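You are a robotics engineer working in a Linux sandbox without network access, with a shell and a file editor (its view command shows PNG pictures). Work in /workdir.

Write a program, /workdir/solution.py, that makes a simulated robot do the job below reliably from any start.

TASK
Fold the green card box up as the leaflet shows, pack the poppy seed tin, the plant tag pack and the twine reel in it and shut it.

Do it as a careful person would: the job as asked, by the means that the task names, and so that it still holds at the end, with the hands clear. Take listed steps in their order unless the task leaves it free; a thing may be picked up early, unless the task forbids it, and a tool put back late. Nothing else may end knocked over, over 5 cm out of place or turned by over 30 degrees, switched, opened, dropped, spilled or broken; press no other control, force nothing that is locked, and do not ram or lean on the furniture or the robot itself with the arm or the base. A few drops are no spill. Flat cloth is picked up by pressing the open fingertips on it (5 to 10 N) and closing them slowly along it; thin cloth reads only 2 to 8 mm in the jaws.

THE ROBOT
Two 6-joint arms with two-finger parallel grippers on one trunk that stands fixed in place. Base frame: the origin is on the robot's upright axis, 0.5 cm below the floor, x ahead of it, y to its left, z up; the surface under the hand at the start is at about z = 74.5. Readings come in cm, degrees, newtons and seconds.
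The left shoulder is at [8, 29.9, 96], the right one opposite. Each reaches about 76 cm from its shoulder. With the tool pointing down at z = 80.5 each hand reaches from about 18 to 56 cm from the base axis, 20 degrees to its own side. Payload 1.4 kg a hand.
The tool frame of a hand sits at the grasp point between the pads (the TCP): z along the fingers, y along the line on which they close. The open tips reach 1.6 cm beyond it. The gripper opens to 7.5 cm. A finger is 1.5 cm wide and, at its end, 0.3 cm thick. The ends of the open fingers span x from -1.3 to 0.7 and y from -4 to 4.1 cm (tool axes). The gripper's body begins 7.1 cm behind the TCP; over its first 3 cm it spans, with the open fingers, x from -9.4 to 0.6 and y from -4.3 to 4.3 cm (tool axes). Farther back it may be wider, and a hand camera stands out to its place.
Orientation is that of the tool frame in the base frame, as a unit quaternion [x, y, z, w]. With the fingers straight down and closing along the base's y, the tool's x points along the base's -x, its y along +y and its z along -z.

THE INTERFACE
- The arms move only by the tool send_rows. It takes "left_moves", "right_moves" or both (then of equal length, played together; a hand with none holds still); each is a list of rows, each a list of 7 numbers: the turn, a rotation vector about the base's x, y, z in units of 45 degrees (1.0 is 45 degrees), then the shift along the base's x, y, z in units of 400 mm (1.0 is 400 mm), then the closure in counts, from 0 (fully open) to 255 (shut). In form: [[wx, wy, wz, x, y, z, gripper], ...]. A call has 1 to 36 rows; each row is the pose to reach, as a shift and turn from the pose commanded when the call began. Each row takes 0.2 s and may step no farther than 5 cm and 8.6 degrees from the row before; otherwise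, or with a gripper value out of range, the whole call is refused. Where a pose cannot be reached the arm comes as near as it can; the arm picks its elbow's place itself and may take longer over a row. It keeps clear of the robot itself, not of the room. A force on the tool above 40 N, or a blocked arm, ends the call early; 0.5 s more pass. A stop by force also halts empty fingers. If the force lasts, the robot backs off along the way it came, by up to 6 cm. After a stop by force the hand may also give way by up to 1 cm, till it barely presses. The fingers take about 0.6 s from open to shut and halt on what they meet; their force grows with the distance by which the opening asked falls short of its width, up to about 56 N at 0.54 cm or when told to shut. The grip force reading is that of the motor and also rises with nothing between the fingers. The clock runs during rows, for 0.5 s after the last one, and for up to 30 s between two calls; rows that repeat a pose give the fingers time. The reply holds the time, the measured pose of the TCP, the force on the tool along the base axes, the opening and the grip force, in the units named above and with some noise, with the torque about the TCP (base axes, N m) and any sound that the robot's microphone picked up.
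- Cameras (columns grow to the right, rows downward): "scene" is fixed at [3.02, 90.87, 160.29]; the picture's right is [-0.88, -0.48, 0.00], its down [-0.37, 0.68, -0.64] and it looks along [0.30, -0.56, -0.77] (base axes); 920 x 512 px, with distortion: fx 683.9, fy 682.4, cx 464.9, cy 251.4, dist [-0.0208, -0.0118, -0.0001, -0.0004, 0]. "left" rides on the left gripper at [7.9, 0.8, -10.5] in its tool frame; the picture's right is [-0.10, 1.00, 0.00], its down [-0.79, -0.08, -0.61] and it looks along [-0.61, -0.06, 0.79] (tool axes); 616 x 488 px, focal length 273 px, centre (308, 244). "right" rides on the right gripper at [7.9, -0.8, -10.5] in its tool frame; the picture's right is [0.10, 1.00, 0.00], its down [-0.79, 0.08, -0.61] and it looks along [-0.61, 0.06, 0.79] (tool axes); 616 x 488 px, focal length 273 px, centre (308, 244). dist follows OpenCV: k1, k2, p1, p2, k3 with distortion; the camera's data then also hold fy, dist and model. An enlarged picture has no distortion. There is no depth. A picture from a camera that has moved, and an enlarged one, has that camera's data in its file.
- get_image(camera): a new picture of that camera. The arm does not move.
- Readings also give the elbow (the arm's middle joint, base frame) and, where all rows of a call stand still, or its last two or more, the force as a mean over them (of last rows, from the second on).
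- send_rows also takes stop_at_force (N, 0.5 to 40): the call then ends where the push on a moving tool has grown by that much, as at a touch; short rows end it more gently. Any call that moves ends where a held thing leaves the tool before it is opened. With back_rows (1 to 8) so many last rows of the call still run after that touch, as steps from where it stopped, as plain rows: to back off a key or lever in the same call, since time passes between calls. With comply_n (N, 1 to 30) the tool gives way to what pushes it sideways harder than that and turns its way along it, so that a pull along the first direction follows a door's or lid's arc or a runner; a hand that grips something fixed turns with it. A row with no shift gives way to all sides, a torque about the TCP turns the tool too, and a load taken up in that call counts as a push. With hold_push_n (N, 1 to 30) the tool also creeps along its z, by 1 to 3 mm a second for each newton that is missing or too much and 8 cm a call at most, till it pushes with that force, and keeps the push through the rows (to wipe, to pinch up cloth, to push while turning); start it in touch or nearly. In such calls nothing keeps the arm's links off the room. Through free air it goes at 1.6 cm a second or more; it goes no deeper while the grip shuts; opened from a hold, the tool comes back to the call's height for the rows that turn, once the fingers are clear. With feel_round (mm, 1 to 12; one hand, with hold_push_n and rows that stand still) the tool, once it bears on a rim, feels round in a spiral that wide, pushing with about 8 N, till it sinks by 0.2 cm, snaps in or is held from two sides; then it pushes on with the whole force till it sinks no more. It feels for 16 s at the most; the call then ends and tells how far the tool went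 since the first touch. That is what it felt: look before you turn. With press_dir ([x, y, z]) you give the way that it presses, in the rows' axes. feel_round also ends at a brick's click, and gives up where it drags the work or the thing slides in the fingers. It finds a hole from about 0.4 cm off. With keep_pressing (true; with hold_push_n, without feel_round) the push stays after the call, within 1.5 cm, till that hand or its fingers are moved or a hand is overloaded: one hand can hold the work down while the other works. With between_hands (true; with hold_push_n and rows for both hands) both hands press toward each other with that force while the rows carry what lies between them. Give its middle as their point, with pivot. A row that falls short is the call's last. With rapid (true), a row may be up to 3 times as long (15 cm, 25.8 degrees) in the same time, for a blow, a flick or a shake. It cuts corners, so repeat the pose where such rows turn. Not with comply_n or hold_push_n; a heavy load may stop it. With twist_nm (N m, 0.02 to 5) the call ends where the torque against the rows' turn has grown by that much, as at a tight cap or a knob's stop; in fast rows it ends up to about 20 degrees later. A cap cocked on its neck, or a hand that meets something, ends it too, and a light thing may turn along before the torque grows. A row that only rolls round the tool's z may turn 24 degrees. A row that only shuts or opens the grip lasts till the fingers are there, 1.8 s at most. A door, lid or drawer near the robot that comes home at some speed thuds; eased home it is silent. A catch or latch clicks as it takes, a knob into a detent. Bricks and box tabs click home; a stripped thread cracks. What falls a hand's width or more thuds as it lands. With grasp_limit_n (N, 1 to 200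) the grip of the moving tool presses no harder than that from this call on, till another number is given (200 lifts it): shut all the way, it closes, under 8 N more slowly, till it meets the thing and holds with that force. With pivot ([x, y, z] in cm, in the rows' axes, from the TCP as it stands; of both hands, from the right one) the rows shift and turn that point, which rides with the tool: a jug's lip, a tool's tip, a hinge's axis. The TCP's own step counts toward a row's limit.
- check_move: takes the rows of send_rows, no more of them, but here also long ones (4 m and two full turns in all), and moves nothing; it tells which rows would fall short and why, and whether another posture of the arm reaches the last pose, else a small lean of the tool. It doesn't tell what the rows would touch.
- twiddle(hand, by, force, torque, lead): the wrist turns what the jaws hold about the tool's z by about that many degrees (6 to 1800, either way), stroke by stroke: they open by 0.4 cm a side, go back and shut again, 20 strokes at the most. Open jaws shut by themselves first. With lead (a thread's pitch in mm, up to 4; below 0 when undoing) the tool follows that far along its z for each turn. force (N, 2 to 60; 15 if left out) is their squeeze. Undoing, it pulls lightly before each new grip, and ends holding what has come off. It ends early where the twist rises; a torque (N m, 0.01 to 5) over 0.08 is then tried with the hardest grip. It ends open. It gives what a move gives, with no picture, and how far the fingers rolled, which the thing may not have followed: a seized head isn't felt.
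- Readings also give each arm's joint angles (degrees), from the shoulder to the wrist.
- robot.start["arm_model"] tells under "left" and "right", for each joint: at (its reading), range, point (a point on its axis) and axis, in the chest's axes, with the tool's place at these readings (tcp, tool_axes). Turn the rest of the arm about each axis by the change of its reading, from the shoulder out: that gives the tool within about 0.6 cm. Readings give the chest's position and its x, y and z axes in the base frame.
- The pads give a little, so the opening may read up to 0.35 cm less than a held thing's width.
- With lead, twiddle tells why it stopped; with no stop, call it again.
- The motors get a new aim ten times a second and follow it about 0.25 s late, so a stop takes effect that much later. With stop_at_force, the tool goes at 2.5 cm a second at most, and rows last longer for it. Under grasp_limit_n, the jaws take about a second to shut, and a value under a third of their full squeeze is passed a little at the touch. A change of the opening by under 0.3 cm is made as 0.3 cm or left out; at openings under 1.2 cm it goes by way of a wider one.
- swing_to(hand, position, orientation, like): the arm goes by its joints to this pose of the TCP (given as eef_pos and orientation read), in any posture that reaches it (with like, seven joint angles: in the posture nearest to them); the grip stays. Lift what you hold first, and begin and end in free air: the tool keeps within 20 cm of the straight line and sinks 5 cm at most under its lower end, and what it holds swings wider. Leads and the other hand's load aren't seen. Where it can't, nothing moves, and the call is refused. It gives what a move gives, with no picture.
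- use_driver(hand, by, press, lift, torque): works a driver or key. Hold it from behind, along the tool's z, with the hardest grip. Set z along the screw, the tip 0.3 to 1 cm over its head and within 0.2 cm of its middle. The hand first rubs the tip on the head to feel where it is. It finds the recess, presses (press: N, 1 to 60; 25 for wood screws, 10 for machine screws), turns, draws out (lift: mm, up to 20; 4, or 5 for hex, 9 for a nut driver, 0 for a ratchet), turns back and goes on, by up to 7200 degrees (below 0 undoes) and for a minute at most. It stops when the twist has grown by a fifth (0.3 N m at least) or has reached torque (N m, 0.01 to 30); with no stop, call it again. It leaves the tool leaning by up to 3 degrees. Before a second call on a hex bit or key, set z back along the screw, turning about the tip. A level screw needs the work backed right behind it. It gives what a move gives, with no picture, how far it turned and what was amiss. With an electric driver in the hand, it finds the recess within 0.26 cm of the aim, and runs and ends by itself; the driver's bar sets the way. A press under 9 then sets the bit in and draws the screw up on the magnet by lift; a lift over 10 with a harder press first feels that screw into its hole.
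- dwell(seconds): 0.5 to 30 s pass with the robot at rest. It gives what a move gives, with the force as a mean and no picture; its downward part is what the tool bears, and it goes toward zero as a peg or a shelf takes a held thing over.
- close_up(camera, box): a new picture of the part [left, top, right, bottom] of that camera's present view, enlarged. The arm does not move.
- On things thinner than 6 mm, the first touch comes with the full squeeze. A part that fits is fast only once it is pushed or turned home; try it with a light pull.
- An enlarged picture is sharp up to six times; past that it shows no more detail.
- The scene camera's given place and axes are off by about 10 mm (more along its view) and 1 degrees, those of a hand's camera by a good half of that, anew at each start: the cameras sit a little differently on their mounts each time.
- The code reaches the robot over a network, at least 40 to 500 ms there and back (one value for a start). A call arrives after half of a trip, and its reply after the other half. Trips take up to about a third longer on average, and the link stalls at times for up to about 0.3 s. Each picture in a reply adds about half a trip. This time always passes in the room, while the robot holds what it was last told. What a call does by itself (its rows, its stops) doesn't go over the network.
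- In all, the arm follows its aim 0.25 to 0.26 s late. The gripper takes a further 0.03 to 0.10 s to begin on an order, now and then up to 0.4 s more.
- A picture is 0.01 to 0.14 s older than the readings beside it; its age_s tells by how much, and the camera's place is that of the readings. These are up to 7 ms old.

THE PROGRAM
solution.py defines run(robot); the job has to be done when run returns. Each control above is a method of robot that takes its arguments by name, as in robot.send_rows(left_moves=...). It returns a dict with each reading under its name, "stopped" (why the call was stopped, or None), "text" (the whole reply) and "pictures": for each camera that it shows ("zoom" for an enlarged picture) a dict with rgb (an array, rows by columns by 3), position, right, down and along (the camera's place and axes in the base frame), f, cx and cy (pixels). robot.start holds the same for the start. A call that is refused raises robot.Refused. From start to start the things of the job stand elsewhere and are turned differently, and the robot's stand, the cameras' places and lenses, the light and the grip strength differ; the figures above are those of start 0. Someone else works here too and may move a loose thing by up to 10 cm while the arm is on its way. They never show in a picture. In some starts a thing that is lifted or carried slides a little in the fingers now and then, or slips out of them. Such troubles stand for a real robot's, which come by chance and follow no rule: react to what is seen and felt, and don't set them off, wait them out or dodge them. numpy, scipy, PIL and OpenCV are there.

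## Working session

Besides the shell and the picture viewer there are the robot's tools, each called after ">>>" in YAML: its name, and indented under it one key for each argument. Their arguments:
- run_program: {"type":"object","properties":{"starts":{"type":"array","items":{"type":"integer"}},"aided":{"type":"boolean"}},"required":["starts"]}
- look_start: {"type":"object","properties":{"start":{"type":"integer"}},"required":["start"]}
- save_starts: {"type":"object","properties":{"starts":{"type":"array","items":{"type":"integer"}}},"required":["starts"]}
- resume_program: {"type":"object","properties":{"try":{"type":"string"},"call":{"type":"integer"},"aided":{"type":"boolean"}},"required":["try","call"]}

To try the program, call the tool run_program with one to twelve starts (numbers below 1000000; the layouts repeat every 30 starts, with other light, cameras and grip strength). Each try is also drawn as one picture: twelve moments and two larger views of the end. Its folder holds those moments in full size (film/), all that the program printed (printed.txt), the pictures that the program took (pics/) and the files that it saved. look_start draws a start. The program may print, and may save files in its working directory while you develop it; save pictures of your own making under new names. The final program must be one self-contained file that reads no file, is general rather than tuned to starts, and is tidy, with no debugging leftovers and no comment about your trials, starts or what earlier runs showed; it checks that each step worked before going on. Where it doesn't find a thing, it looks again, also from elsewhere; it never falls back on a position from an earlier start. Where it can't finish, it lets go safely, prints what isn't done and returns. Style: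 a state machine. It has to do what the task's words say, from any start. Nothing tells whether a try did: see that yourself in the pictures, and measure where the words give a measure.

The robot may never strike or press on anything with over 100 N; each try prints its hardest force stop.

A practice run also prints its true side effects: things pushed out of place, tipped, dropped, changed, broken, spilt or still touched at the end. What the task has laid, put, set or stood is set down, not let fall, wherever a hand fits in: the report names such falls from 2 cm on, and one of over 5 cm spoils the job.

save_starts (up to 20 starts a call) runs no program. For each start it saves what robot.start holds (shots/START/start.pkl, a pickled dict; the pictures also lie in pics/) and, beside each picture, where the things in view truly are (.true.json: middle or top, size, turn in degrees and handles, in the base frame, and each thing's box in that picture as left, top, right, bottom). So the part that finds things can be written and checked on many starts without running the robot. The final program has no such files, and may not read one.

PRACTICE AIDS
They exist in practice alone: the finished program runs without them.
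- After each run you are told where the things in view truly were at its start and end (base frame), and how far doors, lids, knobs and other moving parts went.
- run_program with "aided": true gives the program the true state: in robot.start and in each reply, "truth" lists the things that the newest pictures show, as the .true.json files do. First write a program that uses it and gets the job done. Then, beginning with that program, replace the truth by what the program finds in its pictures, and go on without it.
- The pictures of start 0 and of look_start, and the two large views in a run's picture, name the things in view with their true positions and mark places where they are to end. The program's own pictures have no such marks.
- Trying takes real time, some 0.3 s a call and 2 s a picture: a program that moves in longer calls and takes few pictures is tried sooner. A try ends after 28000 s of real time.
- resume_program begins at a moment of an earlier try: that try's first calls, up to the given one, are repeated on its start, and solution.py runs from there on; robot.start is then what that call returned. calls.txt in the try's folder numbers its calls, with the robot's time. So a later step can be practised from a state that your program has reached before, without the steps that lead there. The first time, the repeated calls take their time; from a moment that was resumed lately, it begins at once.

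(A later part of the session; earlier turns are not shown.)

>>> run_program:
  starts: [100,101,102,103,104,105,106,107,115,116,117,119]

```text
start 100: the program ran to its end; ended at 963 s after 735 calls; force stops 0; side effects: none; picture: runs/100_start100/film.png
truly, at the start (base frame, cm): green card box middle [40.0, 11.5, 73.4], turned -95.0 degrees; poppy seed tin middle [27.7, -17.3, 74.6], turned -86.0 degrees; green card box inside top [40.2, 11.5, 73.6], turned -95.0 degrees; plant tag pack middle [36.4, -16.7, 74.5], turned -82.0 degrees; twine reel middle [45.1, -16.1, 74.7], turned -86.0 degrees; goods tray middle [36.4, -16.7, 73.9], turned -86.0 degrees; green card box front wall middle [31.0, 12.3, 73.4], turned to -0.0 degrees (shut 90.0, open 0.0); green card box wall top middle [28.3, 12.6, 73.4], turned to -0.0 degrees (shut 90.0, open 0.0); green card box inner wall middle [25.7, 12.8, 73.4], turned to 0.0 degrees (shut 90.0, open 0.0); green card box left front ear middle [31.9, 24.3, 73.4], turned to -0.0 degrees (shut 90.0, open 0.0); green card box right side middle [38.9, -0.5, 73.4], turned to 0.0 degrees (shut 90.0, open 0.0); green card box right front ear middle [29.7, 0.4, 73.4], turned to -0.0 degrees (shut 90.0, open 0.0); green card box left side middle [41.1, 23.4, 73.4], turned to 0.0 degrees (shut 90.0, open 0.0); green card box right back ear middle [47.8, -1.3, 73.4], turned to 0.0 degrees (shut 90.0, open 0.0); green card box back wall middle [49.0, 10.6, 73.4], turned to -0.0 degrees (shut 90.0, open 0.0); green card box left back ear middle [50.1, 22.6, 73.4], turned to 0.0 degrees (shut 90.0, open 0.0)
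truly, at the end (base frame, cm): green card box inside top [38.7, 11.1, 73.6], turned -91.0 degrees; green card box left side middle [38.7, 20.7, 75.8], turned to 90.9 degrees (shut 90.0, open 0.0); green card box left lid wing middle [39.2, 20.2, 76.0], turned to 92.4 degrees (shut 90.0, open 0.0); green card box wall top middle [32.2, 11.2, 78.1], turned to 92.1 degrees (shut 90.0, open 0.0); goods tray middle [36.5, -16.7, 73.9], turned -86.0 degrees; green card box lid middle [39.3, 11.1, 77.8], turned to 95.5 degrees (shut 90.0, open 0.0); green card box front wall middle [31.9, 11.2, 75.8], turned to 89.4 degrees (shut 90.0, open 0.0); green card box inner wall middle [32.6, 11.2, 75.8], turned to 87.0 degrees (shut 90.0, open 0.0); green card box lid flap middle [33.0, 11.2, 75.5], turned to 84.1 degrees (shut 90.0, open 0.0); moisture meter middle [22.1, -70.6, 90.3], turned 94.0 degrees; green card box back wall middle [45.3, 11.0, 75.8], turned to 87.5 degrees (shut 90.0, open 0.0); green card box right side middle [38.4, 1.4, 75.8], turned to 89.8 degrees (shut 90.0, open 0.0); seed box leaflet middle [64.0, 49.3, 86.5], turned -84.0 degrees
truly, parts that move: green card box front wall turns from 90 (shut) to 0 (open) degrees: -0 at the start, -0 to 90.6 on the way, 89.4 at the end; green card box wall top turns from 90 (shut) to 0 (open) degrees: -0 at the start, -0 to 98.4 on the way, 92.1 at the end; green card box inner wall turns from 90 (shut) to 0 (open) degrees: 0 at the start, 0 to 110.4 on the way, 87 at the end; green card box left front ear turns from 90 (shut) to 0 (open) degrees: -0 at the start, -19.6 to 121 on the way, 89.6 at the end; green card box right side turns from 90 (shut) to 0 (open) degrees: 0 at the start, 0 to 138.7 on the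 way, 89.8 at the end; green card box right front ear turns from 90 (shut) to 0 (open) degrees: -0 at the start, -8.8 to 121 on the way, 89.6 at the end; green card box left side turns from 90 (shut) to 0 (open) degrees: 0 at the start, 0 to 143.2 on the way, 90.9 at the end; green card box right back ear turns from 90 (shut) to 0 (open) degrees: 0 at the start, -8.8 to 157.8 on the way, 89.5 at the end

start 101: the program ran to its end; ended at 1036 s after 754 calls; force stops 0; side effects: none; picture: runs/100_start101/film.png
truly, at the start (base frame, cm): green card box middle [40.2, 14.0, 73.9], turned -86.0 degrees; poppy seed tin middle [32.4, -12.6, 75.1], turned -86.0 degrees; green card box inside top [40.3, 14.0, 74.1], turned -86.0 degrees; plant tag pack middle [40.5, -12.0, 75.0], turned -82.0 degrees; twine reel middle [48.6, -11.4, 75.2], turned -86.0 degrees; goods tray middle [40.5, -12.0, 74.3], turned -86.0 degrees; green card box right front ear middle [31.8, 1.4, 73.9], turned to -0.0 degrees (shut 90.0, open 0.0); green card box front wall middle [31.2, 13.4, 73.9], turned to -0.0 degrees (shut 90.0, open 0.0); green card box wall top middle [28.5, 13.2, 73.9], turned to -0.0 degrees (shut 90.0, open 0.0); green card box right side middle [41.0, 2.0, 73.9], turned to 0.0 degrees (shut 90.0, open 0.0); green card box inner wall middle [25.8, 13.0, 73.9], turned to 0.0 degrees (shut 90.0, open 0.0); green card box left front ear middle [30.1, 25.3, 73.9], turned to -0.0 degrees (shut 90.0, open 0.0); green card box left side middle [39.3, 26.0, 73.9], turned to 0.0 degrees (shut 90.0, open 0.0); green card box right back ear middle [50.0, 2.7, 73.9], turned to 0.0 degrees (shut 90.0, open 0.0); green card box back wall middle [49.2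, 14.7, 73.9], turned to -0.0 degrees (shut 90.0, open 0.0); green card box left back ear middle [48.2, 26.6, 73.9], turned to 0.0 degrees (shut 90.0, open 0.0)
truly, at the end (base frame, cm): green card box inside top [38.8, 11.6, 74.1], turned -89.0 degrees; green card box left side middle [38.5, 21.2, 76.3], turned to 91.5 degrees (shut 90.0, open 0.0); green card box left lid wing middle [39.0, 20.7, 76.6], turned to 93.1 degrees (shut 90.0, open 0.0); green card box wall top middle [32.3, 11.5, 78.6], turned to 91.3 degrees (shut 90.0, open 0.0); green card box lid middle [39.3, 11.6, 78.3], turned to 95.3 degrees (shut 90.0, open 0.0); green card box front wall middle [31.9, 11.5, 76.3], turned to 89.4 degrees (shut 90.0, open 0.0); green card box lid flap middle [33.1, 11.5, 76.1], turned to 84.3 degrees (shut 90.0, open 0.0); goods tray middle [40.5, -12.0, 74.3], turned -86.0 degrees; green card box back wall middle [45.4, 11.7, 76.3], turned to 87.5 degrees (shut 90.0, open 0.0); green card box right side middle [38.7, 1.9, 76.3], turned to 89.8 degrees (shut 90.0, open 0.0); seed box leaflet middle [63.5, 51.4, 87.0], turned -88.0 degrees; seedling tray middle [53.6, -68.2, 93.5], turned 94.0 degrees
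truly, parts that move: green card box right front ear turns from 90 (shut) to 0 (open) degrees: -0 at the start, -12.1 to 115.9 on the way, 89.6 at the end; green card box front wall turns from 90 (shut) to 0 (open) degrees: -0 at the start, -0 to 90.6 on the way, 89.4 at the end; green card box wall top turns from 90 (shut) to 0 (open) degrees: -0 at the start, -0 to 98.4 on the way, 91.3 at the end; green card box right side turns from 90 (shut) to 0 (open) degrees: 0 at the start, 0 to 140.3 on the way, 89.8 at the end; green card box inner wall turns from 90 (shut) to 0 (open) degrees: 0 at the start, 0 to 110.1 on the way, 87.8 at the end; green card box left front ear turns from 90 (shut) to 0 (open) degrees: -0 at the start, -18.2 to 128.4 on the way, 89.6 at the end; green card box left side turns from 90 (shut) to 0 (open) degrees: 0 at the start, 0 to 142.7 on the way, 91.5 at the end; green card box right back ear turns from 90 (shut) to 0 (open) degrees: 0 at the start, -12.1 to 158.8 on the way, 89.6 at the end

start 102: the program ran to its end; ended at 1214 s after 811 calls; force stops 0; side effects: none; picture: runs/100_start102/film.png
truly, at the start (base frame, cm): green card box middle [47.4, 20.6, 73.6], turned -107.0 degrees; poppy seed tin middle [33.6, -9.4, 74.9], turned -90.0 degrees; green card box inside top [47.5, 20.5, 73.8], turned -107.0 degrees; plant tag pack middle [42.4, -9.4, 74.8], turned -86.0 degrees; twine reel middle [51.1, -9.3, 74.9], turned -90.0 degrees; green card box right front ear middle [35.0, 11.8, 73.6], turned to -0.0 degrees (shut 90.0, open 0.0); green card box inner wall middle [33.7, 24.8, 73.6], turned to 0.0 degrees (shut 90.0, open 0.0); green card box wall top middle [36.2, 24.0, 73.6], turned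 to -0.0 degrees (shut 90.0, open 0.0); green card box front wall middle [38.7, 23.2, 73.6], turned to -0.0 degrees (shut 90.0, open 0.0); green card box right side middle [43.9, 9.1, 73.6], turned to 0.0 degrees (shut 90.0, open 0.0); goods tray middle [42.4, -9.4, 74.1], turned -90.0 degrees; green card box left front ear middle [42.1, 34.7, 73.6], turned to -0.0 degrees (shut 90.0, open 0.0); green card box right back ear middle [52.4, 6.5, 73.6], turned to 0.0 degrees (shut 90.0, open 0.0); green card box back wall middle [56.0, 17.9, 73.6], turned to -0.0 degrees (shut 90.0, open 0.0); green card box left side middle [50.9, 32.1, 73.6], turned to 0.0 degrees (shut 90.0, open 0.0); green card box right lid wing middle [61.2, 4.9, 73.6], turned to 0.0 degrees (shut 90.0, open 0.0)
truly, at the end (base frame, cm): moisture meter middle [24.6, -62.2, 90.5], turned 90.0 degrees; green card box left side middle [39.6, 21.2, 76.0], turned to 90.8 degrees (shut 90.0, open 0.0); green card box left lid wing middle [40.1, 20.7, 76.2], turned to 93.8 degrees (shut 90.0, open 0.0); green card box wall top middle [32.8, 11.9, 78.3], turned to 90.7 degrees (shut 90.0, open 0.0); green card box front wall middle [32.5, 11.9, 76.0], turned to 89.4 degrees (shut 90.0, open 0.0); green card box lid middle [39.9, 11.6, 78.0], turned to 95.5 degrees (shut 90.0, open 0.0); green card box lid flap middle [33.6, 11.9, 75.7], turned to 84.1 degrees (shut 90.0, open 0.0); green card box back wall middle [45.9, 11.3, 76.0], turned to 87.5 degrees (shut 90.0, open 0.0); goods tray middle [42.3, -9.4, 74.1], turned -90.0 degrees; green card box right side middle [38.7, 2.0, 76.0], turned to 89.8 degrees (shut 90.0, open 0.0); seedling tray middle [51.7, -66.3, 92.8], turned 90.0 degrees; copper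 watering jug middle [3.4, -68.7, 95.7], turned -70.0 degrees
truly, parts that move: green card box right front ear turns from 90 (shut) to 0 (open) degrees: -0 at the start, -14.2 to 113 on the way, 89.6 at the end; green card box inner wall turns from 90 (shut) to 0 (open) degrees: 0 at the start, 0 to 109.4 on the way, 88.4 at the end; green card box wall top turns from 90 (shut) to 0 (open) degrees: -0 at the start, -0 to 98.3 on the way, 90.7 at the end; green card box front wall turns from 90 (shut) to 0 (open) degrees: -0 at the start, -0 to 90.6 on the way, 89.4 at the end; green card box right side turns from 90 (shut) to 0 (open) degrees: 0 at the start, 0 to 141.3 on the way, 89.8 at the end; green card box left front ear turns from 90 (shut) to 0 (open) degrees: -0 at the start, -14.8 to 133.3 on the way, 89.6 at the end; green card box right back ear turns from 90 (shut) to 0 (open) degrees: 0 at the start, -14.2 to 157.4 on the way, 89.4 at the end; green card box back wall turns from 90 (shut) to 0 (open) degrees: -0 at the start, -0.7 to 90.6 on the way, 87.5 at the end

start 103: the program ran to its end; ended at 1336 s after 807 calls; force stops 0; side effects: none; picture: runs/100_start103/film.png
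truly, at the start (base frame, cm): green card box middle [48.3, 27.3, 74.4], turned -101.0 degrees; poppy seed tin middle [35.2, -4.3, 75.5], turned -83.0 degrees; green card box inside top [48.5, 27.3, 74.6], turned -101.0 degrees; plant tag pack middle [44.1, -3.3, 75.5], turned -79.0 degrees; twine reel middle [53.0, -2.2, 75.7], turned -83.0 degrees; moisture meter middle [33.1, -56.7, 91.2], turned 96.0 degrees; green card box inner wall middle [34.2, 30.1, 74.4], turned to 0.0 degrees (shut 90.0, open 0.0); green card box wall top middle [36.8, 29.6, 74.4], turned to -0.0 degrees (shut 90.0, open 0.0); green card box front wall middle [39.5, 29.1, 74.4], turned to -0.0 degrees (shut 90.0, open 0.0); green card box right front ear middle [36.9, 17.3, 74.4], turned to -0.0 degrees (shut 90.0, open 0.0); green card box left front ear middle [41.6, 40.9, 74.4], turned to -0.0 degrees (shut 90.0, open 0.0); green card box right side middle [46.0, 15.5, 74.4], turned to 0.0 degrees (shut 90.0, open 0.0); green card box left side middle [50.6, 39.1, 74.4], turned to 0.0 degrees (shut 90.0, open 0.0); green card box back wall middle [57.2, 25.6, 74.4], turned to -0.0 degrees (shut 90.0, open 0.0); green card box right back ear middle [54.8, 13.8, 74.4], turned to 0.0 degrees (shut 90.0, open 0.0); green card box left back ear middle [59.4, 37.4, 74.4], turned to 0.0 degrees (shut 90.0, open 0.0)
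truly, at the end (base frame, cm): green card box inside top [37.6, 18.4, 74.6], turned -89.0 degrees; moisture meter middle [33.1, -56.7, 91.2], turned 96.0 degrees; green card box left side middle [37.2, 28.0, 76.8], turned to 89.7 degrees (shut 90.0, open 0.0); green card box left lid wing middle [37.8, 27.5, 77.0], turned to 92.3 degrees (shut 90.0, open 0.0); green card box wall top middle [31.1, 18.2, 79.1], turned to 90.6 degrees (shut 90.0, open 0.0); green card box lid middle [38.1, 18.4, 78.8], turned to 95.3 degrees (shut 90.0, open 0.0); green card box front wall middle [30.7, 18.2, 76.8], turned to 89.4 degrees (shut 90.0, open 0.0); green card box lid flap middle [31.9, 18.3, 76.5], turned to 84.3 degrees (shut 90.0, open 0.0); green card box back wall middle [44.2, 18.5, 76.8], turned to 87.7 degrees (shut 90.0, open 0.0); green card box right lid wing middle [38.1, 9.2, 77.0], turned to 90.9 degrees (shut 90.0, open 0.0); green card box right side middle [37.6, 8.7, 76.8], turned to 89.7 degrees (shut 90.0, open 0.0); copper watering jug middle [12.6, -65.1, 96.5], turned -64.0 degrees; goods tray middle [44.5, -3.2, 74.9], turned -83.0 degrees; seedling tray middle [60.4, -58.2, 93.9], turned 96.0 degrees
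truly, parts that move: green card box inner wall turns from 90 (shut) to 0 (open) degrees: 0 at the start, 0 to 108.8 on the way, 88.5 at the end; green card box wall top turns from 90 (shut) to 0 (open) degrees: -0 at the start, -0 to 98.2 on the way, 90.6 at the end; green card box front wall turns from 90 (shut) to 0 (open) degrees: -0 at the start, -0 to 90.6 on the way, 89.4 at the end; green card box right front ear turns from 90 (shut) to 0 (open) degrees: -0 at the start, -8.4 to 113.2 on the way, 89.6 at the end; green card box left front ear turns from 90 (shut) to 0 (open) degrees: -0 at the start, -17.1 to 129.4 on the way, 89.6 at the end; green card box right side turns from 90 (shut) to 0 (open) degrees: 0 at the start, 0 to 138.5 on the way, 89.7 at the end; green card box left side turns from 90 (shut) to 0 (open) degrees: 0 at the start, 0 to 142.2 on the way, 89.7 at the end; green card box back wall turns from 90 (shut) to 0 (open) degrees: -0 at the start, -0.7 to 90.6 on the way, 87.7 at the end
pack_reel: the fingers have not got hold of the twine reel

start 104: the program ran to its end; ended at 932 s after 729 calls; force stops 0; side effects: none; picture: runs/100_start104/film.png
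truly, at the start (base frame, cm): green card box middle [44.4, 12.4, 73.2], turned -91.0 degrees; poppy seed tin middle [33.7, -16.6, 74.4], turned -86.0 degrees; green card box inside top [44.5, 12.4, 73.4], turned -91.0 degrees; plant tag pack middle [42.7, -16.0, 74.4], turned -82.0 degrees; twine reel middle [51.8, -15.3, 74.6], turned -86.0 degrees; green card box wall top middle [32.7, 12.6, 73.2], turned to -0.0 degrees (shut 90.0, open 0.0); green card box inner wall middle [30.0, 12.6, 73.2], turned to 0.0 degrees (shut 90.0, open 0.0); green card box front wall middle [35.3, 12.5, 73.2], turned to -0.0 degrees (shut 90.0, open 0.0); green card box right front ear middle [35.0, 0.5, 73.2], turned to -0.0 degrees (shut 90.0, open 0.0); green card box right side middle [44.2, 0.4, 73.2], turned to 0.0 degrees (shut 90.0, open 0.0); green card box left front ear middle [35.3, 24.5, 73.2], turned to -0.0 degrees (shut 90.0, open 0.0); goods tray middle [42.7, -16.0, 73.7], turned -86.0 degrees; green card box left side middle [44.5, 24.4, 73.2], turned to 0.0 degrees (shut 90.0, open 0.0); green card box back wall middle [53.4, 12.3, 73.2], turned to -0.0 degrees (shut 90.0, open 0.0); green card box right back ear middle [53.2, 0.3, 73.2], turned to 0.0 degrees (shut 90.0, open 0.0); green card box left back ear middle [53.5, 24.3, 73.2], turned to 0.0 degrees (shut 90.0, open 0.0)
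truly, at the end (base frame, cm): green card box left side middle [38.9, 21.8, 75.6], turned to 91.0 degrees (shut 90.0, open 0.0); green card box left lid wing middle [39.4, 21.3, 75.8], turned to 93.3 degrees (shut 90.0, open 0.0); green card box wall top middle [32.8, 12.0, 77.9], turned to 94.8 degrees (shut 90.0, open 0.0); green card box lid middle [39.9, 12.2, 77.6], turned to 95.5 degrees (shut 90.0, open 0.0); green card box front wall middle [32.5, 12.0, 75.6], turned to 89.4 degrees (shut 90.0, open 0.0); green card box inner wall middle [33.2, 12.1, 75.6], turned to 84.3 degrees (shut 90.0, open 0.0); green card box lid flap middle [33.7, 12.1, 75.4], turned to 84.1 degrees (shut 90.0, open 0.0); goods tray middle [42.6, -15.9, 73.7], turned -85.0 degrees; green card box back wall middle [45.9, 12.4, 75.6], turned to 87.5 degrees (shut 90.0, open 0.0); green card box right lid wing middle [39.9, 3.1, 75.8], turned to 91.2 degrees (shut 90.0, open 0.0); green card box right side middle [39.4, 2.6, 75.6], turned to 89.8 degrees (shut 90.0, open 0.0); seed box leaflet middle [68.3, 45.8, 86.3], turned -67.0 degrees
truly, parts that move: green card box wall top turns from 90 (shut) to 0 (open) degrees: -0 at the start, -0 to 98.2 on the way, 94.8 at the end; green card box inner wall turns from 90 (shut) to 0 (open) degrees: 0 at the start, 0 to 107.9 on the way, 84.3 at the end; green card box front wall turns from 90 (shut) to 0 (open) degrees: -0 at the start, -0 to 90.7 on the way, 89.4 at the end; green card box right front ear turns from 90 (shut) to 0 (open) degrees: -0 at the start, -15 to 117.8 on the way, 89.6 at the end; green card box right side turns from 90 (shut) to 0 (open) degrees: 0 at the start, 0 to 141.7 on the way, 89.8 at the end; green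 card box left front ear turns from 90 (shut) to 0 (open) degrees: -0 at the start, -9.5 to 121.2 on the way, 89.6 at the end; green card box left side turns from 90 (shut) to 0 (open) degrees: 0 at the start, 0 to 139 on the way, 91 at the end; green card box back wall turns from 90 (shut) to 0 (open) degrees: -0 at the start, -0.8 to 90.6 on the way, 87.5 at the end

start 105: the program ran to its end; ended at 1139 s after 778 calls; force stops 0; side effects: none; picture: runs/100_start105/film.png
truly, at the start (base frame, cm): green card box middle [44.6, 17.6, 73.7], turned -99.0 degrees; poppy seed tin middle [28.9, -8.6, 74.9], turned -93.0 degrees; green card box inside top [44.7, 17.6, 73.9], turned -99.0 degrees; plant tag pack middle [37.8, -9.0, 74.8], turned -89.0 degrees; twine reel middle [46.6, -9.4, 74.9], turned -93.0 degrees; goods tray middle [37.8, -9.0, 74.2], turned -93.0 degrees; green card box inner wall middle [30.4, 19.7, 73.7], turned to 0.0 degrees (shut 90.0, open 0.0); green card box wall top middle [33.0, 19.4, 73.7], turned to -0.0 degrees (shut 90.0, open 0.0); green card box front wall middle [35.6, 18.9, 73.7], turned to -0.0 degrees (shut 90.0, open 0.0); green card box right front ear middle [33.6, 7.1, 73.7], turned to -0.0 degrees (shut 90.0, open 0.0); green card box left front ear middle [37.2, 30.8, 73.7], turned to -0.0 degrees (shut 90.0, open 0.0); green card box right side middle [42.8, 5.7, 73.7], turned to 0.0 degrees (shut 90.0, open 0.0); green card box left side middle [46.4, 29.5, 73.7], turned to 0.0 degrees (shut 90.0, open 0.0); green card box back wall middle [53.5, 16.2, 73.7], turned to -0.0 degrees (shut 90.0, open 0.0); green card box right back ear middle [51.6, 4.4, 73.7], turned to 0.0 degrees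 (shut 90.0, open 0.0); green card box left back ear middle [55.2, 28.1, 73.7], turned to 0.0 degrees (shut 90.0, open 0.0)
truly, at the end (base frame, cm): green card box middle [38.6, 11.1, 73.7], turned -91.0 degrees; green card box inside top [38.8, 11.1, 73.9], turned -91.0 degrees; moisture meter middle [17.3, -60.9, 90.5], turned 87.0 degrees; green card box left side middle [38.8, 20.8, 76.1], turned to 89.7 degrees (shut 90.0, open 0.0); green card box left lid wing middle [39.3, 20.2, 76.4], turned to 92.6 degrees (shut 90.0, open 0.0); green card box wall top middle [32.3, 11.3, 78.4], turned to 90.1 degrees (shut 90.0, open 0.0); green card box front wall middle [31.9, 11.3, 76.1], turned to 89.4 degrees (shut 90.0, open 0.0); green card box lid middle [39.3, 11.1, 78.1], turned to 95.2 degrees (shut 90.0, open 0.0); green card box lid flap middle [33.1, 11.3, 75.9], turned to 84.4 degrees (shut 90.0, open 0.0); green card box back wall middle [45.4, 11.0, 76.1], turned to 87.5 degrees (shut 90.0, open 0.0); goods tray middle [38.1, -8.7, 74.2], turned -94.0 degrees; green card box right side middle [38.4, 1.5, 76.1], turned to 89.7 degrees (shut 90.0, open 0.0); seedling tray middle [44.1, -66.4, 92.8], turned 87.0 degrees
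truly, parts that move: green card box inner wall turns from 90 (shut) to 0 (open) degrees: 0 at the start, 0 to 110.4 on the way, 89 at the end; green card box wall top turns from 90 (shut) to 0 (open) degrees: -0 at the start, -0 to 98.2 on the way, 90.1 at the end; green card box front wall turns from 90 (shut) to 0 (open) degrees: -0 at the start, -0 to 90.6 on the way, 89.4 at the end; green card box right front ear turns from 90 (shut) to 0 (open) degrees: -0 at the start, -10.4 to 116 on the way, 89.6 at the end; green card box left front ear turns from 90 (shut) to 0 (open) degrees: -0 at the start, -20 to 133 on the way, 89.6 at the end; green card box right side turns from 90 (shut) to 0 (open) degrees: 0 at the start, 0 to 139.5 on the way, 89.7 at the end; green card box left side turns from 90 (shut) to 0 (open) degrees: 0 at the start, 0 to 143.3 on the way, 89.7 at the end; green card box back wall turns from 90 (shut) to 0 (open) degrees: -0 at the start, -0.8 to 90.6 on the way, 87.5 at the end

start 106: the program ran to its end; ended at 1079 s after 751 calls; force stops 0; side effects: none; picture: runs/100_start106/film.png
truly, at the start (base frame, cm): green card box middle [44.9, 21.7, 73.7], turned -96.0 degrees; poppy seed tin middle [33.1, -6.0, 74.9], turned -92.0 degrees; green card box inside top [45.1, 21.6, 73.8], turned -96.0 degrees; plant tag pack middle [41.6, -6.2, 74.8], turned -88.0 degrees; twine reel middle [50.2, -6.5, 74.9], turned -92.0 degrees; moisture meter middle [22.1, -58.4, 90.5], turned 88.0 degrees; green card box inner wall middle [30.6, 23.1, 73.7], turned to 0.0 degrees (shut 90.0, open 0.0); green card box wall top middle [33.2, 22.8, 73.7], turned to -0.0 degrees (shut 90.0, open 0.0); green card box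 front wall middle [35.9, 22.6, 73.7], turned to -0.0 degrees (shut 90.0, open 0.0); green card box left front ear middle [36.9, 34.5, 73.7], turned to -0.0 degrees (shut 90.0, open 0.0); seedling tray middle [48.9, -63.4, 92.8], turned 88.0 degrees; green card box right front ear middle [34.5, 10.6, 73.7], turned to -0.0 degrees (shut 90.0, open 0.0); green card box left side middle [46.1, 33.6, 73.7], turned to 0.0 degrees (shut 90.0, open 0.0); green card box right side middle [43.7, 9.7, 73.7], turned to 0.0 degrees (shut 90.0, open 0.0); copper watering jug middle [0.7, -64.1, 95.8], turned -72.0 degrees; green card box back wall middle [53.9, 20.8, 73.7], turned to -0.0 degrees (shut 90.0, open 0.0)
truly, at the end (base frame, cm): green card box inside top [38.4, 14.1, 73.8], turned -90.0 degrees; moisture meter middle [22.1, -58.4, 90.5], turned 88.0 degrees; green card box left side middle [38.3, 23.7, 76.0], turned to 89.8 degrees (shut 90.0, open 0.0); green card box left lid wing middle [38.8, 23.2, 76.3], turned to 92.7 degrees (shut 90.0, open 0.0); green card box wall top middle [31.9, 14.1, 78.4], turned to 89.7 degrees (shut 90.0, open 0.0); green card box lid middle [39.0, 14.1, 78.0], turned to 95.5 degrees (shut 90.0, open 0.0); green card box front wall middle [31.6, 14.1, 76.0], turned to 89.4 degrees (shut 90.0, open 0.0); green card box lid flap middle [32.8, 14.1, 75.8], turned to 84.1 degrees (shut 90.0, open 0.0); green card box back wall middle [45.0, 14.1, 76.0], turned to 87.5 degrees (shut 90.0, open 0.0); green card box right side middle [38.3, 4.4, 76.0], turned to 89.8 degrees (shut 90.0, open 0.0); goods tray middle [41.7, -6.2, 74.1], turned -92.0 degrees; seedling tray middle [48.9, -63.4, 92.8], turned 88.0 degrees; copper watering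 jug middle [0.7, -64.1, 95.8], turned -72.0 degrees
truly, parts that move: green card box inner wall turns from 90 (shut) to 0 (open) degrees: 0 at the start, 0 to 99.9 on the way, 89.4 at the end; green card box wall top turns from 90 (shut) to 0 (open) degrees: -0 at the start, -0 to 98.4 on the way, 89.7 at the end; green card box front wall turns from 90 (shut) to 0 (open) degrees: -0 at the start, -0 to 90.6 on the way, 89.4 at the end; green card box left front ear turns from 90 (shut) to 0 (open) degrees: -0 at the start, -17.6 to 132.5 on the way, 89.6 at the end; green card box right front ear turns from 90 (shut) to 0 (open) degrees: -0 at the start, -10.1 to 112.3 on the way, 89.6 at the end; green card box left side turns from 90 (shut) to 0 (open) degrees: 0 at the start, 0 to 142.4 on the way, 89.8 at the end; green card box right side turns from 90 (shut) to 0 (open) degrees: 0 at the start, 0 to 139.3 on the way, 89.8 at the end; green card box back wall turns from 90 (shut) to 0 (open) degrees: -0 at the start, -0.8 to 90.6 on the way, 87.5 at the end

start 107: the program ran to its end; ended at 1132 s after 752 calls; force stops 0; side effects: none; picture: runs/100_start107/film.png
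truly, at the start (base frame, cm): green card box middle [41.9, 22.7, 74.2], turned -90.0 degrees; poppy seed tin middle [33.4, -6.0, 75.4], turned -84.0 degrees; green card box inside top [42.1, 22.8, 74.3], turned -90.0 degrees; plant tag pack middle [41.6, -5.2, 75.3], turned -80.0 degrees; twine reel middle [49.8, -4.4, 75.5], turned -84.0 degrees; moisture meter middle [28.9, -59.5, 91.0], turned 96.0 degrees; green card box front wall middle [32.9, 22.7, 74.2], turned to -0.0 degrees (shut 90.0, open 0.0); green card box wall top middle [30.2, 22.7, 74.2], turned to -0.0 degrees (shut 90.0, open 0.0); green card box inner wall middle [27.5, 22.7, 74.2], turned to 0.0 degrees (shut 90.0, open 0.0); seedling tray middle [56.1, -61.1, 93.2], turned 96.0 degrees; green card box left front ear middle [32.6, 34.7, 74.2], turned to -0.0 degrees (shut 90.0, open 0.0); green card box right front ear middle [32.7, 10.7, 74.2], turned to -0.0 degrees (shut 90.0, open 0.0); green card box left side middle [41.8, 34.8, 74.2], turned to 0.0 degrees (shut 90.0, open 0.0); green card box right side middle [42.0, 10.7, 74.2], turned to 0.0 degrees (shut 90.0, open 0.0); green card box back wall middle [50.9, 22.8, 74.2], turned to -0.0 degrees (shut 90.0, open 0.0); green card box left back ear middle [50.8, 34.8, 74.2], turned to 0.0 degrees (shut 90.0, open 0.0)
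truly, at the end (base frame, cm): green card box inside top [38.9, 16.3, 74.3], turned -90.0 degrees; moisture meter middle [28.9, -59.5, 91.0], turned 96.0 degrees; green card box left side middle [38.8, 25.9, 76.5], turned to 90.6 degrees (shut 90.0, open 0.0); green card box left lid wing middle [39.3, 25.4, 76.8], turned to 93.2 degrees (shut 90.0, open 0.0); green card box wall top middle [32.4, 16.3, 78.8], turned to 94.0 degrees (shut 90.0, open 0.0); green card box lid middle [39.5, 16.3, 78.5], turned to 95.5 degrees (shut 90.0, open 0.0); green card box front wall middle [32.1, 16.3, 76.5], turned to 89.4 degrees (shut 90.0, open 0.0); green card box inner wall middle [32.8, 16.3, 76.5], turned to 85.1 degrees (shut 90.0, open 0.0); green card box lid flap middle [33.3, 16.3, 76.3], turned to 84.1 degrees (shut 90.0, open 0.0); green card box back wall middle [45.5, 16.2, 76.5], turned to 87.5 degrees (shut 90.0, open 0.0); green card box right side middle [38.7, 6.6, 76.5], turned to 89.8 degrees (shut 90.0, open 0.0); goods tray middle [43.0, -5.5, 74.6], turned -84.0 degrees; seedling tray middle [56.1, -61.1, 93.2], turned 96.0 degrees; copper watering jug middle [8.3, -67.9, 96.3], turned -64.0 degrees
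truly, parts that move: green card box front wall turns from 90 (shut) to 0 (open) degrees: -0 at the start, -0 to 90.6 on the way, 89.4 at the end; green card box wall top turns from 90 (shut) to 0 (open) degrees: -0 at the start, -0 to 98.3 on the way, 94 at the end; green card box inner wall turns from 90 (shut) to 0 (open) degrees: 0 at the start, 0 to 109.8 on the way, 85.1 at the end; green card box left front ear turns from 90 (shut) to 0 (open) degrees: -0 at the start, -13.9 to 132.9 on the way, 89.6 at the end; green card box right front ear turns from 90 (shut) to 0 (open) degrees: -0 at the start, -9.9 to 112.7 on the way, 89.6 at the end; green card box left side turns from 90 (shut) to 0 (open) degrees: 0 at the start, 0 to 141.1 on the way, 90.6 at the end; green card box right side turns from 90 (shut) to 0 (open) degrees: 0 at the start, 0 to 139.2 on the way, 89.8 at the end; green card box back wall turns from 90 (shut) to 0 (open) degrees: -0 at the start, -0.8 to 90.6 on the way, 87.5 at the end

start 115: the program ran to its end; ended at 1039 s after 841 calls; force stops 0; side effects: none; picture: runs/100_start115/film.png
truly, at the start (base frame, cm): green card box middle [32.9, 21.2, 75.0], turned -85.0 degrees; poppy seed tin middle [25.6, -5.5, 76.1], turned -85.0 degrees; green card box inside top [33.1, 21.3, 75.1], turned -85.0 degrees; plant tag pack middle [33.6, -4.8, 76.1], turned -81.0 degrees; twine reel middle [41.6, -4.1, 76.3], turned -85.0 degrees; goods tray middle [33.6, -4.8, 75.5], turned -85.0 degrees; green card box right front ear middle [24.7, 8.5, 75.0], turned to -0.0 degrees (shut 90.0, open 0.0); green card box front wall middle [23.9, 20.5, 75.0], turned to -0.0 degrees (shut 90.0, open 0.0); green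 card box wall top middle [21.2, 20.2, 75.0], turned to -0.0 degrees (shut 90.0, open 0.0); green card box right side middle [33.9, 9.3, 75.0], turned to 0.0 degrees (shut 90.0, open 0.0); green card box inner wall middle [18.6, 20.0, 75.0], turned to 0.0 degrees (shut 90.0, open 0.0); green card box back wall middle [41.9, 22.0, 75.0], turned to -0.0 degrees (shut 90.0, open 0.0); green card box left front ear middle [22.7, 32.4, 75.0], turned to -0.0 degrees (shut 90.0, open 0.0); green card box left side middle [31.9, 33.2, 75.0], turned to 0.0 degrees (shut 90.0, open 0.0); green card box right back ear middle [42.9, 10.1, 75.0], turned to 0.0 degrees (shut 90.0, open 0.0); green card box left back ear middle [40.8, 34.0, 75.0], turned to 0.0 degrees (shut 90.0, open 0.0)
truly, at the end (base frame, cm): green card box middle [35.2, 16.4, 75.0], turned -92.0 degrees; poppy seed tin middle [37.7, 20.7, 76.0], turned 3.0 degrees; green card box inside top [35.3, 16.4, 75.1], turned -92.0 degrees; plant tag pack middle [34.2, -4.7, 76.1], turned -81.0 degrees; twine reel middle [42.0, -4.1, 76.3], turned -85.0 degrees; green card box left side middle [35.4, 25.9, 77.4], turned to 91.4 degrees (shut 90.0, open 0.0); moisture meter middle [20.2, -58.9, 91.8], turned 95.0 degrees; green card box wall top middle [28.8, 16.5, 79.7], turned to 91.6 degrees (shut 90.0, open 0.0); green card box left back ear middle [41.7, 23.1, 77.3], turned to 89.4 degrees (shut 90.0, open 0.0); green card box front wall middle [28.5, 16.6, 77.4], turned to 89.4 degrees (shut 90.0, open 0.0); green card box left lid wing middle [50.3, 25.0, 82.7], turned to 94.1 degrees (shut 90.0, open 0.0); green card box back wall middle [43.8, 16.1, 76.3], turned to 34.5 degrees (shut 90.0, open 0.0);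 green card box lid middle [50.8, 15.9, 81.1], turned to -0.8 degrees (shut 90.0, open 0.0); green card box lid flap middle [55.2, 15.8, 86.3], turned to 77.5 degrees (shut 90.0, open 0.0); green card box right back ear middle [41.3, 9.2, 77.4], turned to 88.7 degrees (shut 90.0, open 0.0); green card box right side middle [34.9, 6.7, 77.4], turned to 89.6 degrees (shut 90.0, open 0.0)
truly, parts that move: green card box right front ear turns from 90 (shut) to 0 (open) degrees: -0 at the start, -10.9 to 111.7 on the way, 89.6 at the end; green card box front wall turns from 90 (shut) to 0 (open) degrees: -0 at the start, -0 to 90.6 on the way, 89.4 at the end; green card box wall top turns from 90 (shut) to 0 (open) degrees: -0 at the start, -0 to 98.4 on the way, 91.6 at the end; green card box right side turns from 90 (shut) to 0 (open) degrees: 0 at the start, 0 to 139.7 on the way, 89.6 at the end; green card box inner wall turns from 90 (shut) to 0 (open) degrees: 0 at the start, 0 to 110 on the way, 87.5 at the end; green card box back wall turns from 90 (shut) to 0 (open) degrees: -0 at the start, -0.7 to 80.4 on the way, 34.5 at the end; green card box left front ear turns from 90 (shut) to 0 (open) degrees: -0 at the start, -12.3 to 128.3 on the way, 89.6 at the end; green card box left side turns from 90 (shut) to 0 (open) degrees: 0 at the start, 0 to 140.4 on the way, 91.4 at the end
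pack_tags: the plant tag pack is no longer where it was
pack_tags: the plant tag pack is no longer where it was
pack_tags: the plant tag pack is no longer where it was
pack_tags: the plant tag pack is no longer where it was
pack_tags: the plant tag pack is no longer where it was
pack_tags: the plant tag pack is no longer where it was
pack_tags: the plant tag pack is no longer where it was
Not done: pack the plant tag pack, pack the twine reel, shut the box

start 116: the program ran to its end; ended at 1035 s after 818 calls; force stops 0; side effects: none; picture: runs/100_start116/film.png
truly, at the start (base frame, cm): green card box middle [43.7, 12.6, 74.4], turned -87.0 degrees; poppy seed tin middle [35.6, -13.9, 75.7], turned -87.0 degrees; green card box inside top [43.9, 12.6, 74.6], turned -87.0 degrees; plant tag pack middle [43.6, -13.4, 75.6], turned -83.0 degrees; twine reel middle [51.6, -13.0, 75.7], turned -87.0 degrees; green card box wall top middle [32.0, 12.0, 74.4], turned to -0.0 degrees (shut 90.0, open 0.0); green card box inner wall middle [29.4, 11.8, 74.4], turned to 0.0 degrees (shut 90.0, open 0.0); green card box front wall middle [34.7, 12.1, 74.4], turned to -0.0 degrees (shut 90.0, open 0.0); green card box left front ear middle [33.8, 24.1, 74.4], turned to -0.0 degrees (shut 90.0, open 0.0); green card box right front ear middle [35.1, 0.1, 74.4], turned to -0.0 degrees (shut 90.0, open 0.0); goods tray middle [43.6, -13.4, 74.9], turned -87.0 degrees; green card box left side middle [43.1, 24.6, 74.4], turned to 0.0 degrees (shut 90.0, open 0.0); green card box right side middle [44.4, 0.6, 74.4], turned to 0.0 degrees (shut 90.0, open 0.0); green card box back wall middle [52.7, 13.1, 74.4], turned to -0.0 degrees (shut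 90.0, open 0.0); green card box left back ear middle [52.0, 25.1, 74.4], turned to 0.0 degrees (shut 90.0, open 0.0); green card box right back ear middle [53.3, 1.1, 74.4], turned to 0.0 degrees (shut 90.0, open 0.0)
truly, at the end (base frame, cm): green card box inside top [39.9, 11.0, 74.6], turned -91.0 degrees; green card box left side middle [40.0, 20.6, 76.8], turned to 91.2 degrees (shut 90.0, open 0.0); green card box left lid wing middle [40.5, 20.1, 77.1], turned to 92.8 degrees (shut 90.0, open 0.0); green card box wall top middle [33.4, 11.1, 79.1], turned to 90.0 degrees (shut 90.0, open 0.0); moisture meter middle [28.5, -67.1, 91.4], turned 93.0 degrees; green card box front wall middle [33.1, 11.1, 76.8], turned to 89.4 degrees (shut 90.0, open 0.0); green card box lid middle [40.5, 11.0, 78.8], turned to 95.4 degrees (shut 90.0, open 0.0); green card box lid flap middle [34.2, 11.1, 76.6], turned to 84.3 degrees (shut 90.0, open 0.0); goods tray middle [44.0, -13.5, 74.9], turned -87.0 degrees; green card box back wall middle [46.5, 10.9, 76.8], turned to 87.5 degrees (shut 90.0, open 0.0); green card box right side middle [39.6, 1.3, 76.8], turned to 89.8 degrees (shut 90.0, open 0.0); seed box leaflet middle [69.3, 48.5, 87.6], turned -69.0 degrees
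truly, parts that move: green card box wall top turns from 90 (shut) to 0 (open) degrees: -0 at the start, -0 to 98.3 on the way, 90 at the end; green card box inner wall turns from 90 (shut) to 0 (open) degrees: 0 at the start, 0 to 109.7 on the way, 89.2 at the end; green card box front wall turns from 90 (shut) to 0 (open) degrees: -0 at the start, -0 to 90.6 on the way, 89.4 at the end; green card box left front ear turns from 90 (shut) to 0 (open) degrees: -0 at the start, -17.6 to 126.7 on the way, 89.6 at the end; green card box right front ear turns from 90 (shut) to 0 (open) degrees: -0 at the start, -7.2 to 117.3 on the way, 89.6 at the end; green card box left side turns from 90 (shut) to 0 (open) degrees: 0 at the start, 0 to 142.4 on the way, 91.2 at the end; green card box right side turns from 90 (shut) to 0 (open) degrees: 0 at the start, 0 to 138 on the way, 89.8 at the end; green card box back wall turns from 90 (shut) to 0 (open) degrees: -0 at the start, -0.8 to 90.6 on the way, 87.5 at the end
pack_reel: the twine reel is no longer where it was

start 117: the program ran to its end; ended at 1258 s after 729 calls; force stops 0; side effects: none; picture: runs/100_start117/film.png
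truly, at the start (base frame, cm): green card box middle [48.7, 7.3, 74.6], turned -97.0 degrees; poppy seed tin middle [34.0, -20.6, 75.8], turned -94.0 degrees; green card box inside top [48.8, 7.3, 74.8], turned -97.0 degrees; plant tag pack middle [42.0, -21.2, 75.8], turned -90.0 degrees; twine reel middle [50.0, -21.7, 75.8], turned -94.0 degrees; green card box inner wall middle [34.4, 9.2, 74.6], turned to 0.0 degrees (shut 90.0, open 0.0); green card box wall top middle [37.0, 8.8, 74.6], turned to -0.0 degrees (shut 90.0, open 0.0); goods tray middle [42.0, -21.2, 75.1], turned -94.0 degrees; green card box front wall middle [39.7, 8.5, 74.6], turned to -0.0 degrees (shut 90.0, open 0.0); green card box right front ear middle [37.9, -3.4, 74.6], turned to -0.0 degrees (shut 90.0, open 0.0); green card box left front ear middle [41.1, 20.4, 74.6], turned to -0.0 degrees (shut 90.0, open 0.0); green card box right side middle [47.1, -4.6, 74.6], turned to 0.0 degrees (shut 90.0, open 0.0); green card box left side middle [50.2, 19.2, 74.6], turned to 0.0 degrees (shut 90.0, open 0.0); green card box right back ear middle [56.0, -5.7, 74.6], turned to 0.0 degrees (shut 90.0, open 0.0); green card box back wall middle [57.6, 6.2, 74.6], turned to -0.0 degrees (shut 90.0, open 0.0); moisture meter middle [19.4, -71.5, 91.5], turned 85.0 degrees
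truly, at the end (base frame, cm): green card box inside top [37.3, 12.4, 74.8], turned -87.0 degrees; green card box left side middle [36.7, 22.0, 77.0], turned to 91.5 degrees (shut 90.0, open 0.0); green card box left lid wing middle [37.2, 21.5, 77.3], turned to 92.7 degrees (shut 90.0, open 0.0); green card box wall top middle [30.8, 12.1, 79.4], turned to 90.5 degrees (shut 90.0, open 0.0); goods tray middle [42.1, -21.2, 75.1], turned -94.0 degrees; green card box lid middle [37.8, 12.5, 79.0], turned to 95.5 degrees (shut 90.0, open 0.0); green card box front wall middle [30.4, 12.1, 77.0], turned to 89.4 degrees (shut 90.0, open 0.0); green card box lid flap middle [31.6, 12.2, 76.8], turned to 84.1 degrees (shut 90.0, open 0.0); green card box back wall middle [43.9, 12.7, 77.0], turned to 87.5 degrees (shut 90.0, open 0.0); moisture meter middle [19.4, -71.5, 91.5], turned 85.0 degrees; green card box right side middle [37.6, 2.8, 77.0], turned to 89.8 degrees (shut 90.0, open 0.0)
truly, parts that move: green card box inner wall turns from 90 (shut) to 0 (open) degrees: 0 at the start, 0 to 109.5 on the way, 88.7 at the end; green card box wall top turns from 90 (shut) to 0 (open) degrees: -0 at the start, -0 to 98.2 on the way, 90.5 at the end; green card box front wall turns from 90 (shut) to 0 (open) degrees: -0 at the start, -0 to 90.6 on the way, 89.4 at the end; green card box right front ear turns from 90 (shut) to 0 (open) degrees: -0 at the start, -10.5 to 118.3 on the way, 89.6 at the end; green card box left front ear turns from 90 (shut) to 0 (open) degrees: -0 at the start, -9.8 to 120.8 on the way, 89.6 at the end; green card box right side turns from 90 (shut) to 0 (open) degrees: 0 at the start, 0 to 139.5 on the way, 89.8 at the end; green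 card box left side turns from 90 (shut) to 0 (open) degrees: 0 at the start, 0 to 139.2 on the way, 91.5 at the end; green card box right back ear turns from 90 (shut) to 0 (open) degrees: 0 at the start, -10.5 to 155.4 on the way, 89.5 at the end

start 119: the program ran to its end; ended at 991 s after 767 calls; force stops 0; side effects: none; picture: runs/100_start119/film.png
truly, at the start (base frame, cm): green card box middle [43.4, 14.0, 74.0], turned -88.0 degrees; poppy seed tin middle [30.5, -12.7, 75.2], turned -91.0 degrees; green card box inside top [43.5, 14.0, 74.2], turned -88.0 degrees; plant tag pack middle [39.6, -12.9, 75.1], turned -87.0 degrees; twine reel middle [48.7, -13.0, 75.3], turned -91.0 degrees; green card box front wall middle [34.3, 13.6, 74.0], turned to -0.0 degrees (shut 90.0, open 0.0); green card box wall top middle [31.6, 13.5, 74.0], turned to -0.0 degrees (shut 90.0, open 0.0); green card box inner wall middle [29.0, 13.4, 74.0], turned to 0.0 degrees (shut 90.0, open 0.0); goods tray middle [39.6, -12.9, 74.5], turned -91.0 degrees; green card box left front ear middle [33.7, 25.6, 74.0], turned to -0.0 degrees (shut 90.0, open 0.0); green card box left side middle [42.9, 26.0, 74.0], turned to 0.0 degrees (shut 90.0, open 0.0); green card box right front ear middle [34.6, 1.6, 74.0], turned to -0.0 degrees (shut 90.0, open 0.0); green card box right side middle [43.8, 2.0, 74.0], turned to 0.0 degrees (shut 90.0, open 0.0); green card box back wall middle [52.4, 14.3, 74.0], turned to -0.0 degrees (shut 90.0, open 0.0); green card box left back ear middle [51.9, 26.3, 74.0], turned to 0.0 degrees (shut 90.0, open 0.0); green card box right back ear middle [52.8, 2.3, 74.0], turned to 0.0 degrees (shut 90.0, open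 0.0)
truly, at the end (base frame, cm): green card box left side middle [37.2, 21.6, 76.4], turned to 90.9 degrees (shut 90.0, open 0.0); green card box left lid wing middle [37.7, 21.1, 76.6], turned to 92.8 degrees (shut 90.0, open 0.0); green card box wall top middle [31.0, 11.8, 78.7], turned to 92.0 degrees (shut 90.0, open 0.0); moisture meter middle [20.6, -65.3, 90.8], turned 89.0 degrees; green card box lid middle [38.1, 12.0, 78.4], turned to 95.5 degrees (shut 90.0, open 0.0); green card box front wall middle [30.7, 11.8, 76.4], turned to 89.4 degrees (shut 90.0, open 0.0); green card box inner wall middle [31.4, 11.8, 76.4], turned to 87.1 degrees (shut 90.0, open 0.0); green card box lid flap middle [31.9, 11.8, 76.1], turned to 84.1 degrees (shut 90.0, open 0.0); goods tray middle [39.6, -12.9, 74.5], turned -91.0 degrees; green card box back wall middle [44.1, 12.1, 76.4], turned to 87.5 degrees (shut 90.0, open 0.0); green card box right side middle [37.6, 2.3, 76.4], turned to 89.9 degrees (shut 90.0, open 0.0)
truly, parts that move: green card box front wall turns from 90 (shut) to 0 (open) degrees: -0 at the start, -0 to 90.6 on the way, 89.4 at the end; green card box wall top turns from 90 (shut) to 0 (open) degrees: -0 at the start, -0 to 98.4 on the way, 92 at the end; green card box inner wall turns from 90 (shut) to 0 (open) degrees: 0 at the start, 0 to 110.7 on the way, 87.1 at the end; green card box left front ear turns from 90 (shut) to 0 (open) degrees: -0 at the start, -22.7 to 125.7 on the way, 89.6 at the end; green card box left side turns from 90 (shut) to 0 (open) degrees: 0 at the start, 0 to 144.3 on the way, 90.9 at the end; green card box right front ear turns from 90 (shut) to 0 (open) degrees: -0 at the start, -11.5 to 114.7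 on the way, 89.6 at the end; green card box right side turns from 90 (shut) to 0 (open) degrees: 0 at the start, 0 to 140 on the way, 89.9 at the end; green card box back wall turns from 90 (shut) to 0 (open) degrees: -0 at the start, -0.8 to 90.6 on the way, 87.5 at the end
```

```bash
cd /workdir; ls; ls runs | tail -15; ls runs/100_start115; ls runs/100_start115/pics | tail -40; cat runs/100_start115/printed.txt | tail -30
```

```text
__pycache__
an.py
dev
fin.py
gd.py
last.py
lg.py
m.png
mk.py
mk.sh
mont.py
mv.py
nl.sh
nt.sh
old
pics
rec.sh
rect.png
runs
shots
solution.py
start0
tr.py
097_start53
097_start54
099_start32
100_start100
100_start101
100_start102
100_start103
100_start104
100_start105
100_start106
100_start107
100_start115
100_start116
100_start117
100_start119
calls.txt
film
film.png
pics
printed.txt
solution.py
775_left.json
775_left.png
776_right.json
776_right.png
781_right.json
781_right.png
784_right.json
784_right.png
789_left.json
789_left.png
794_left.json
794_left.png
810_left.json
810_left.png
811_right.json
811_right.png
816_right.json
816_right.png
819_right.json
819_right.png
825_left.json
825_left.png
830_left.json
830_left.png
846_left.json
846_left.png
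847_right.json
847_right.png
852_right.json
852_right.png
855_right.json
855_right.png
860_left.json
860_left.png
865_left.json
865_left.png
882_left.json
882_left.png
883_right.json
883_right.png
pack_tags: the plant tag pack is no longer where it was
pack_tags: the plant tag pack is no longer where it was
pack_tags: the plant tag pack is no longer where it was
pack_tags: the plant tag pack is no longer where it was
pack_tags: the plant tag pack is no longer where it was
pack_tags: the plant tag pack is no longer where it was
pack_tags: the plant tag pack is no longer where it was
Not done: pack the plant tag pack, pack the twine reel, shut the box
```

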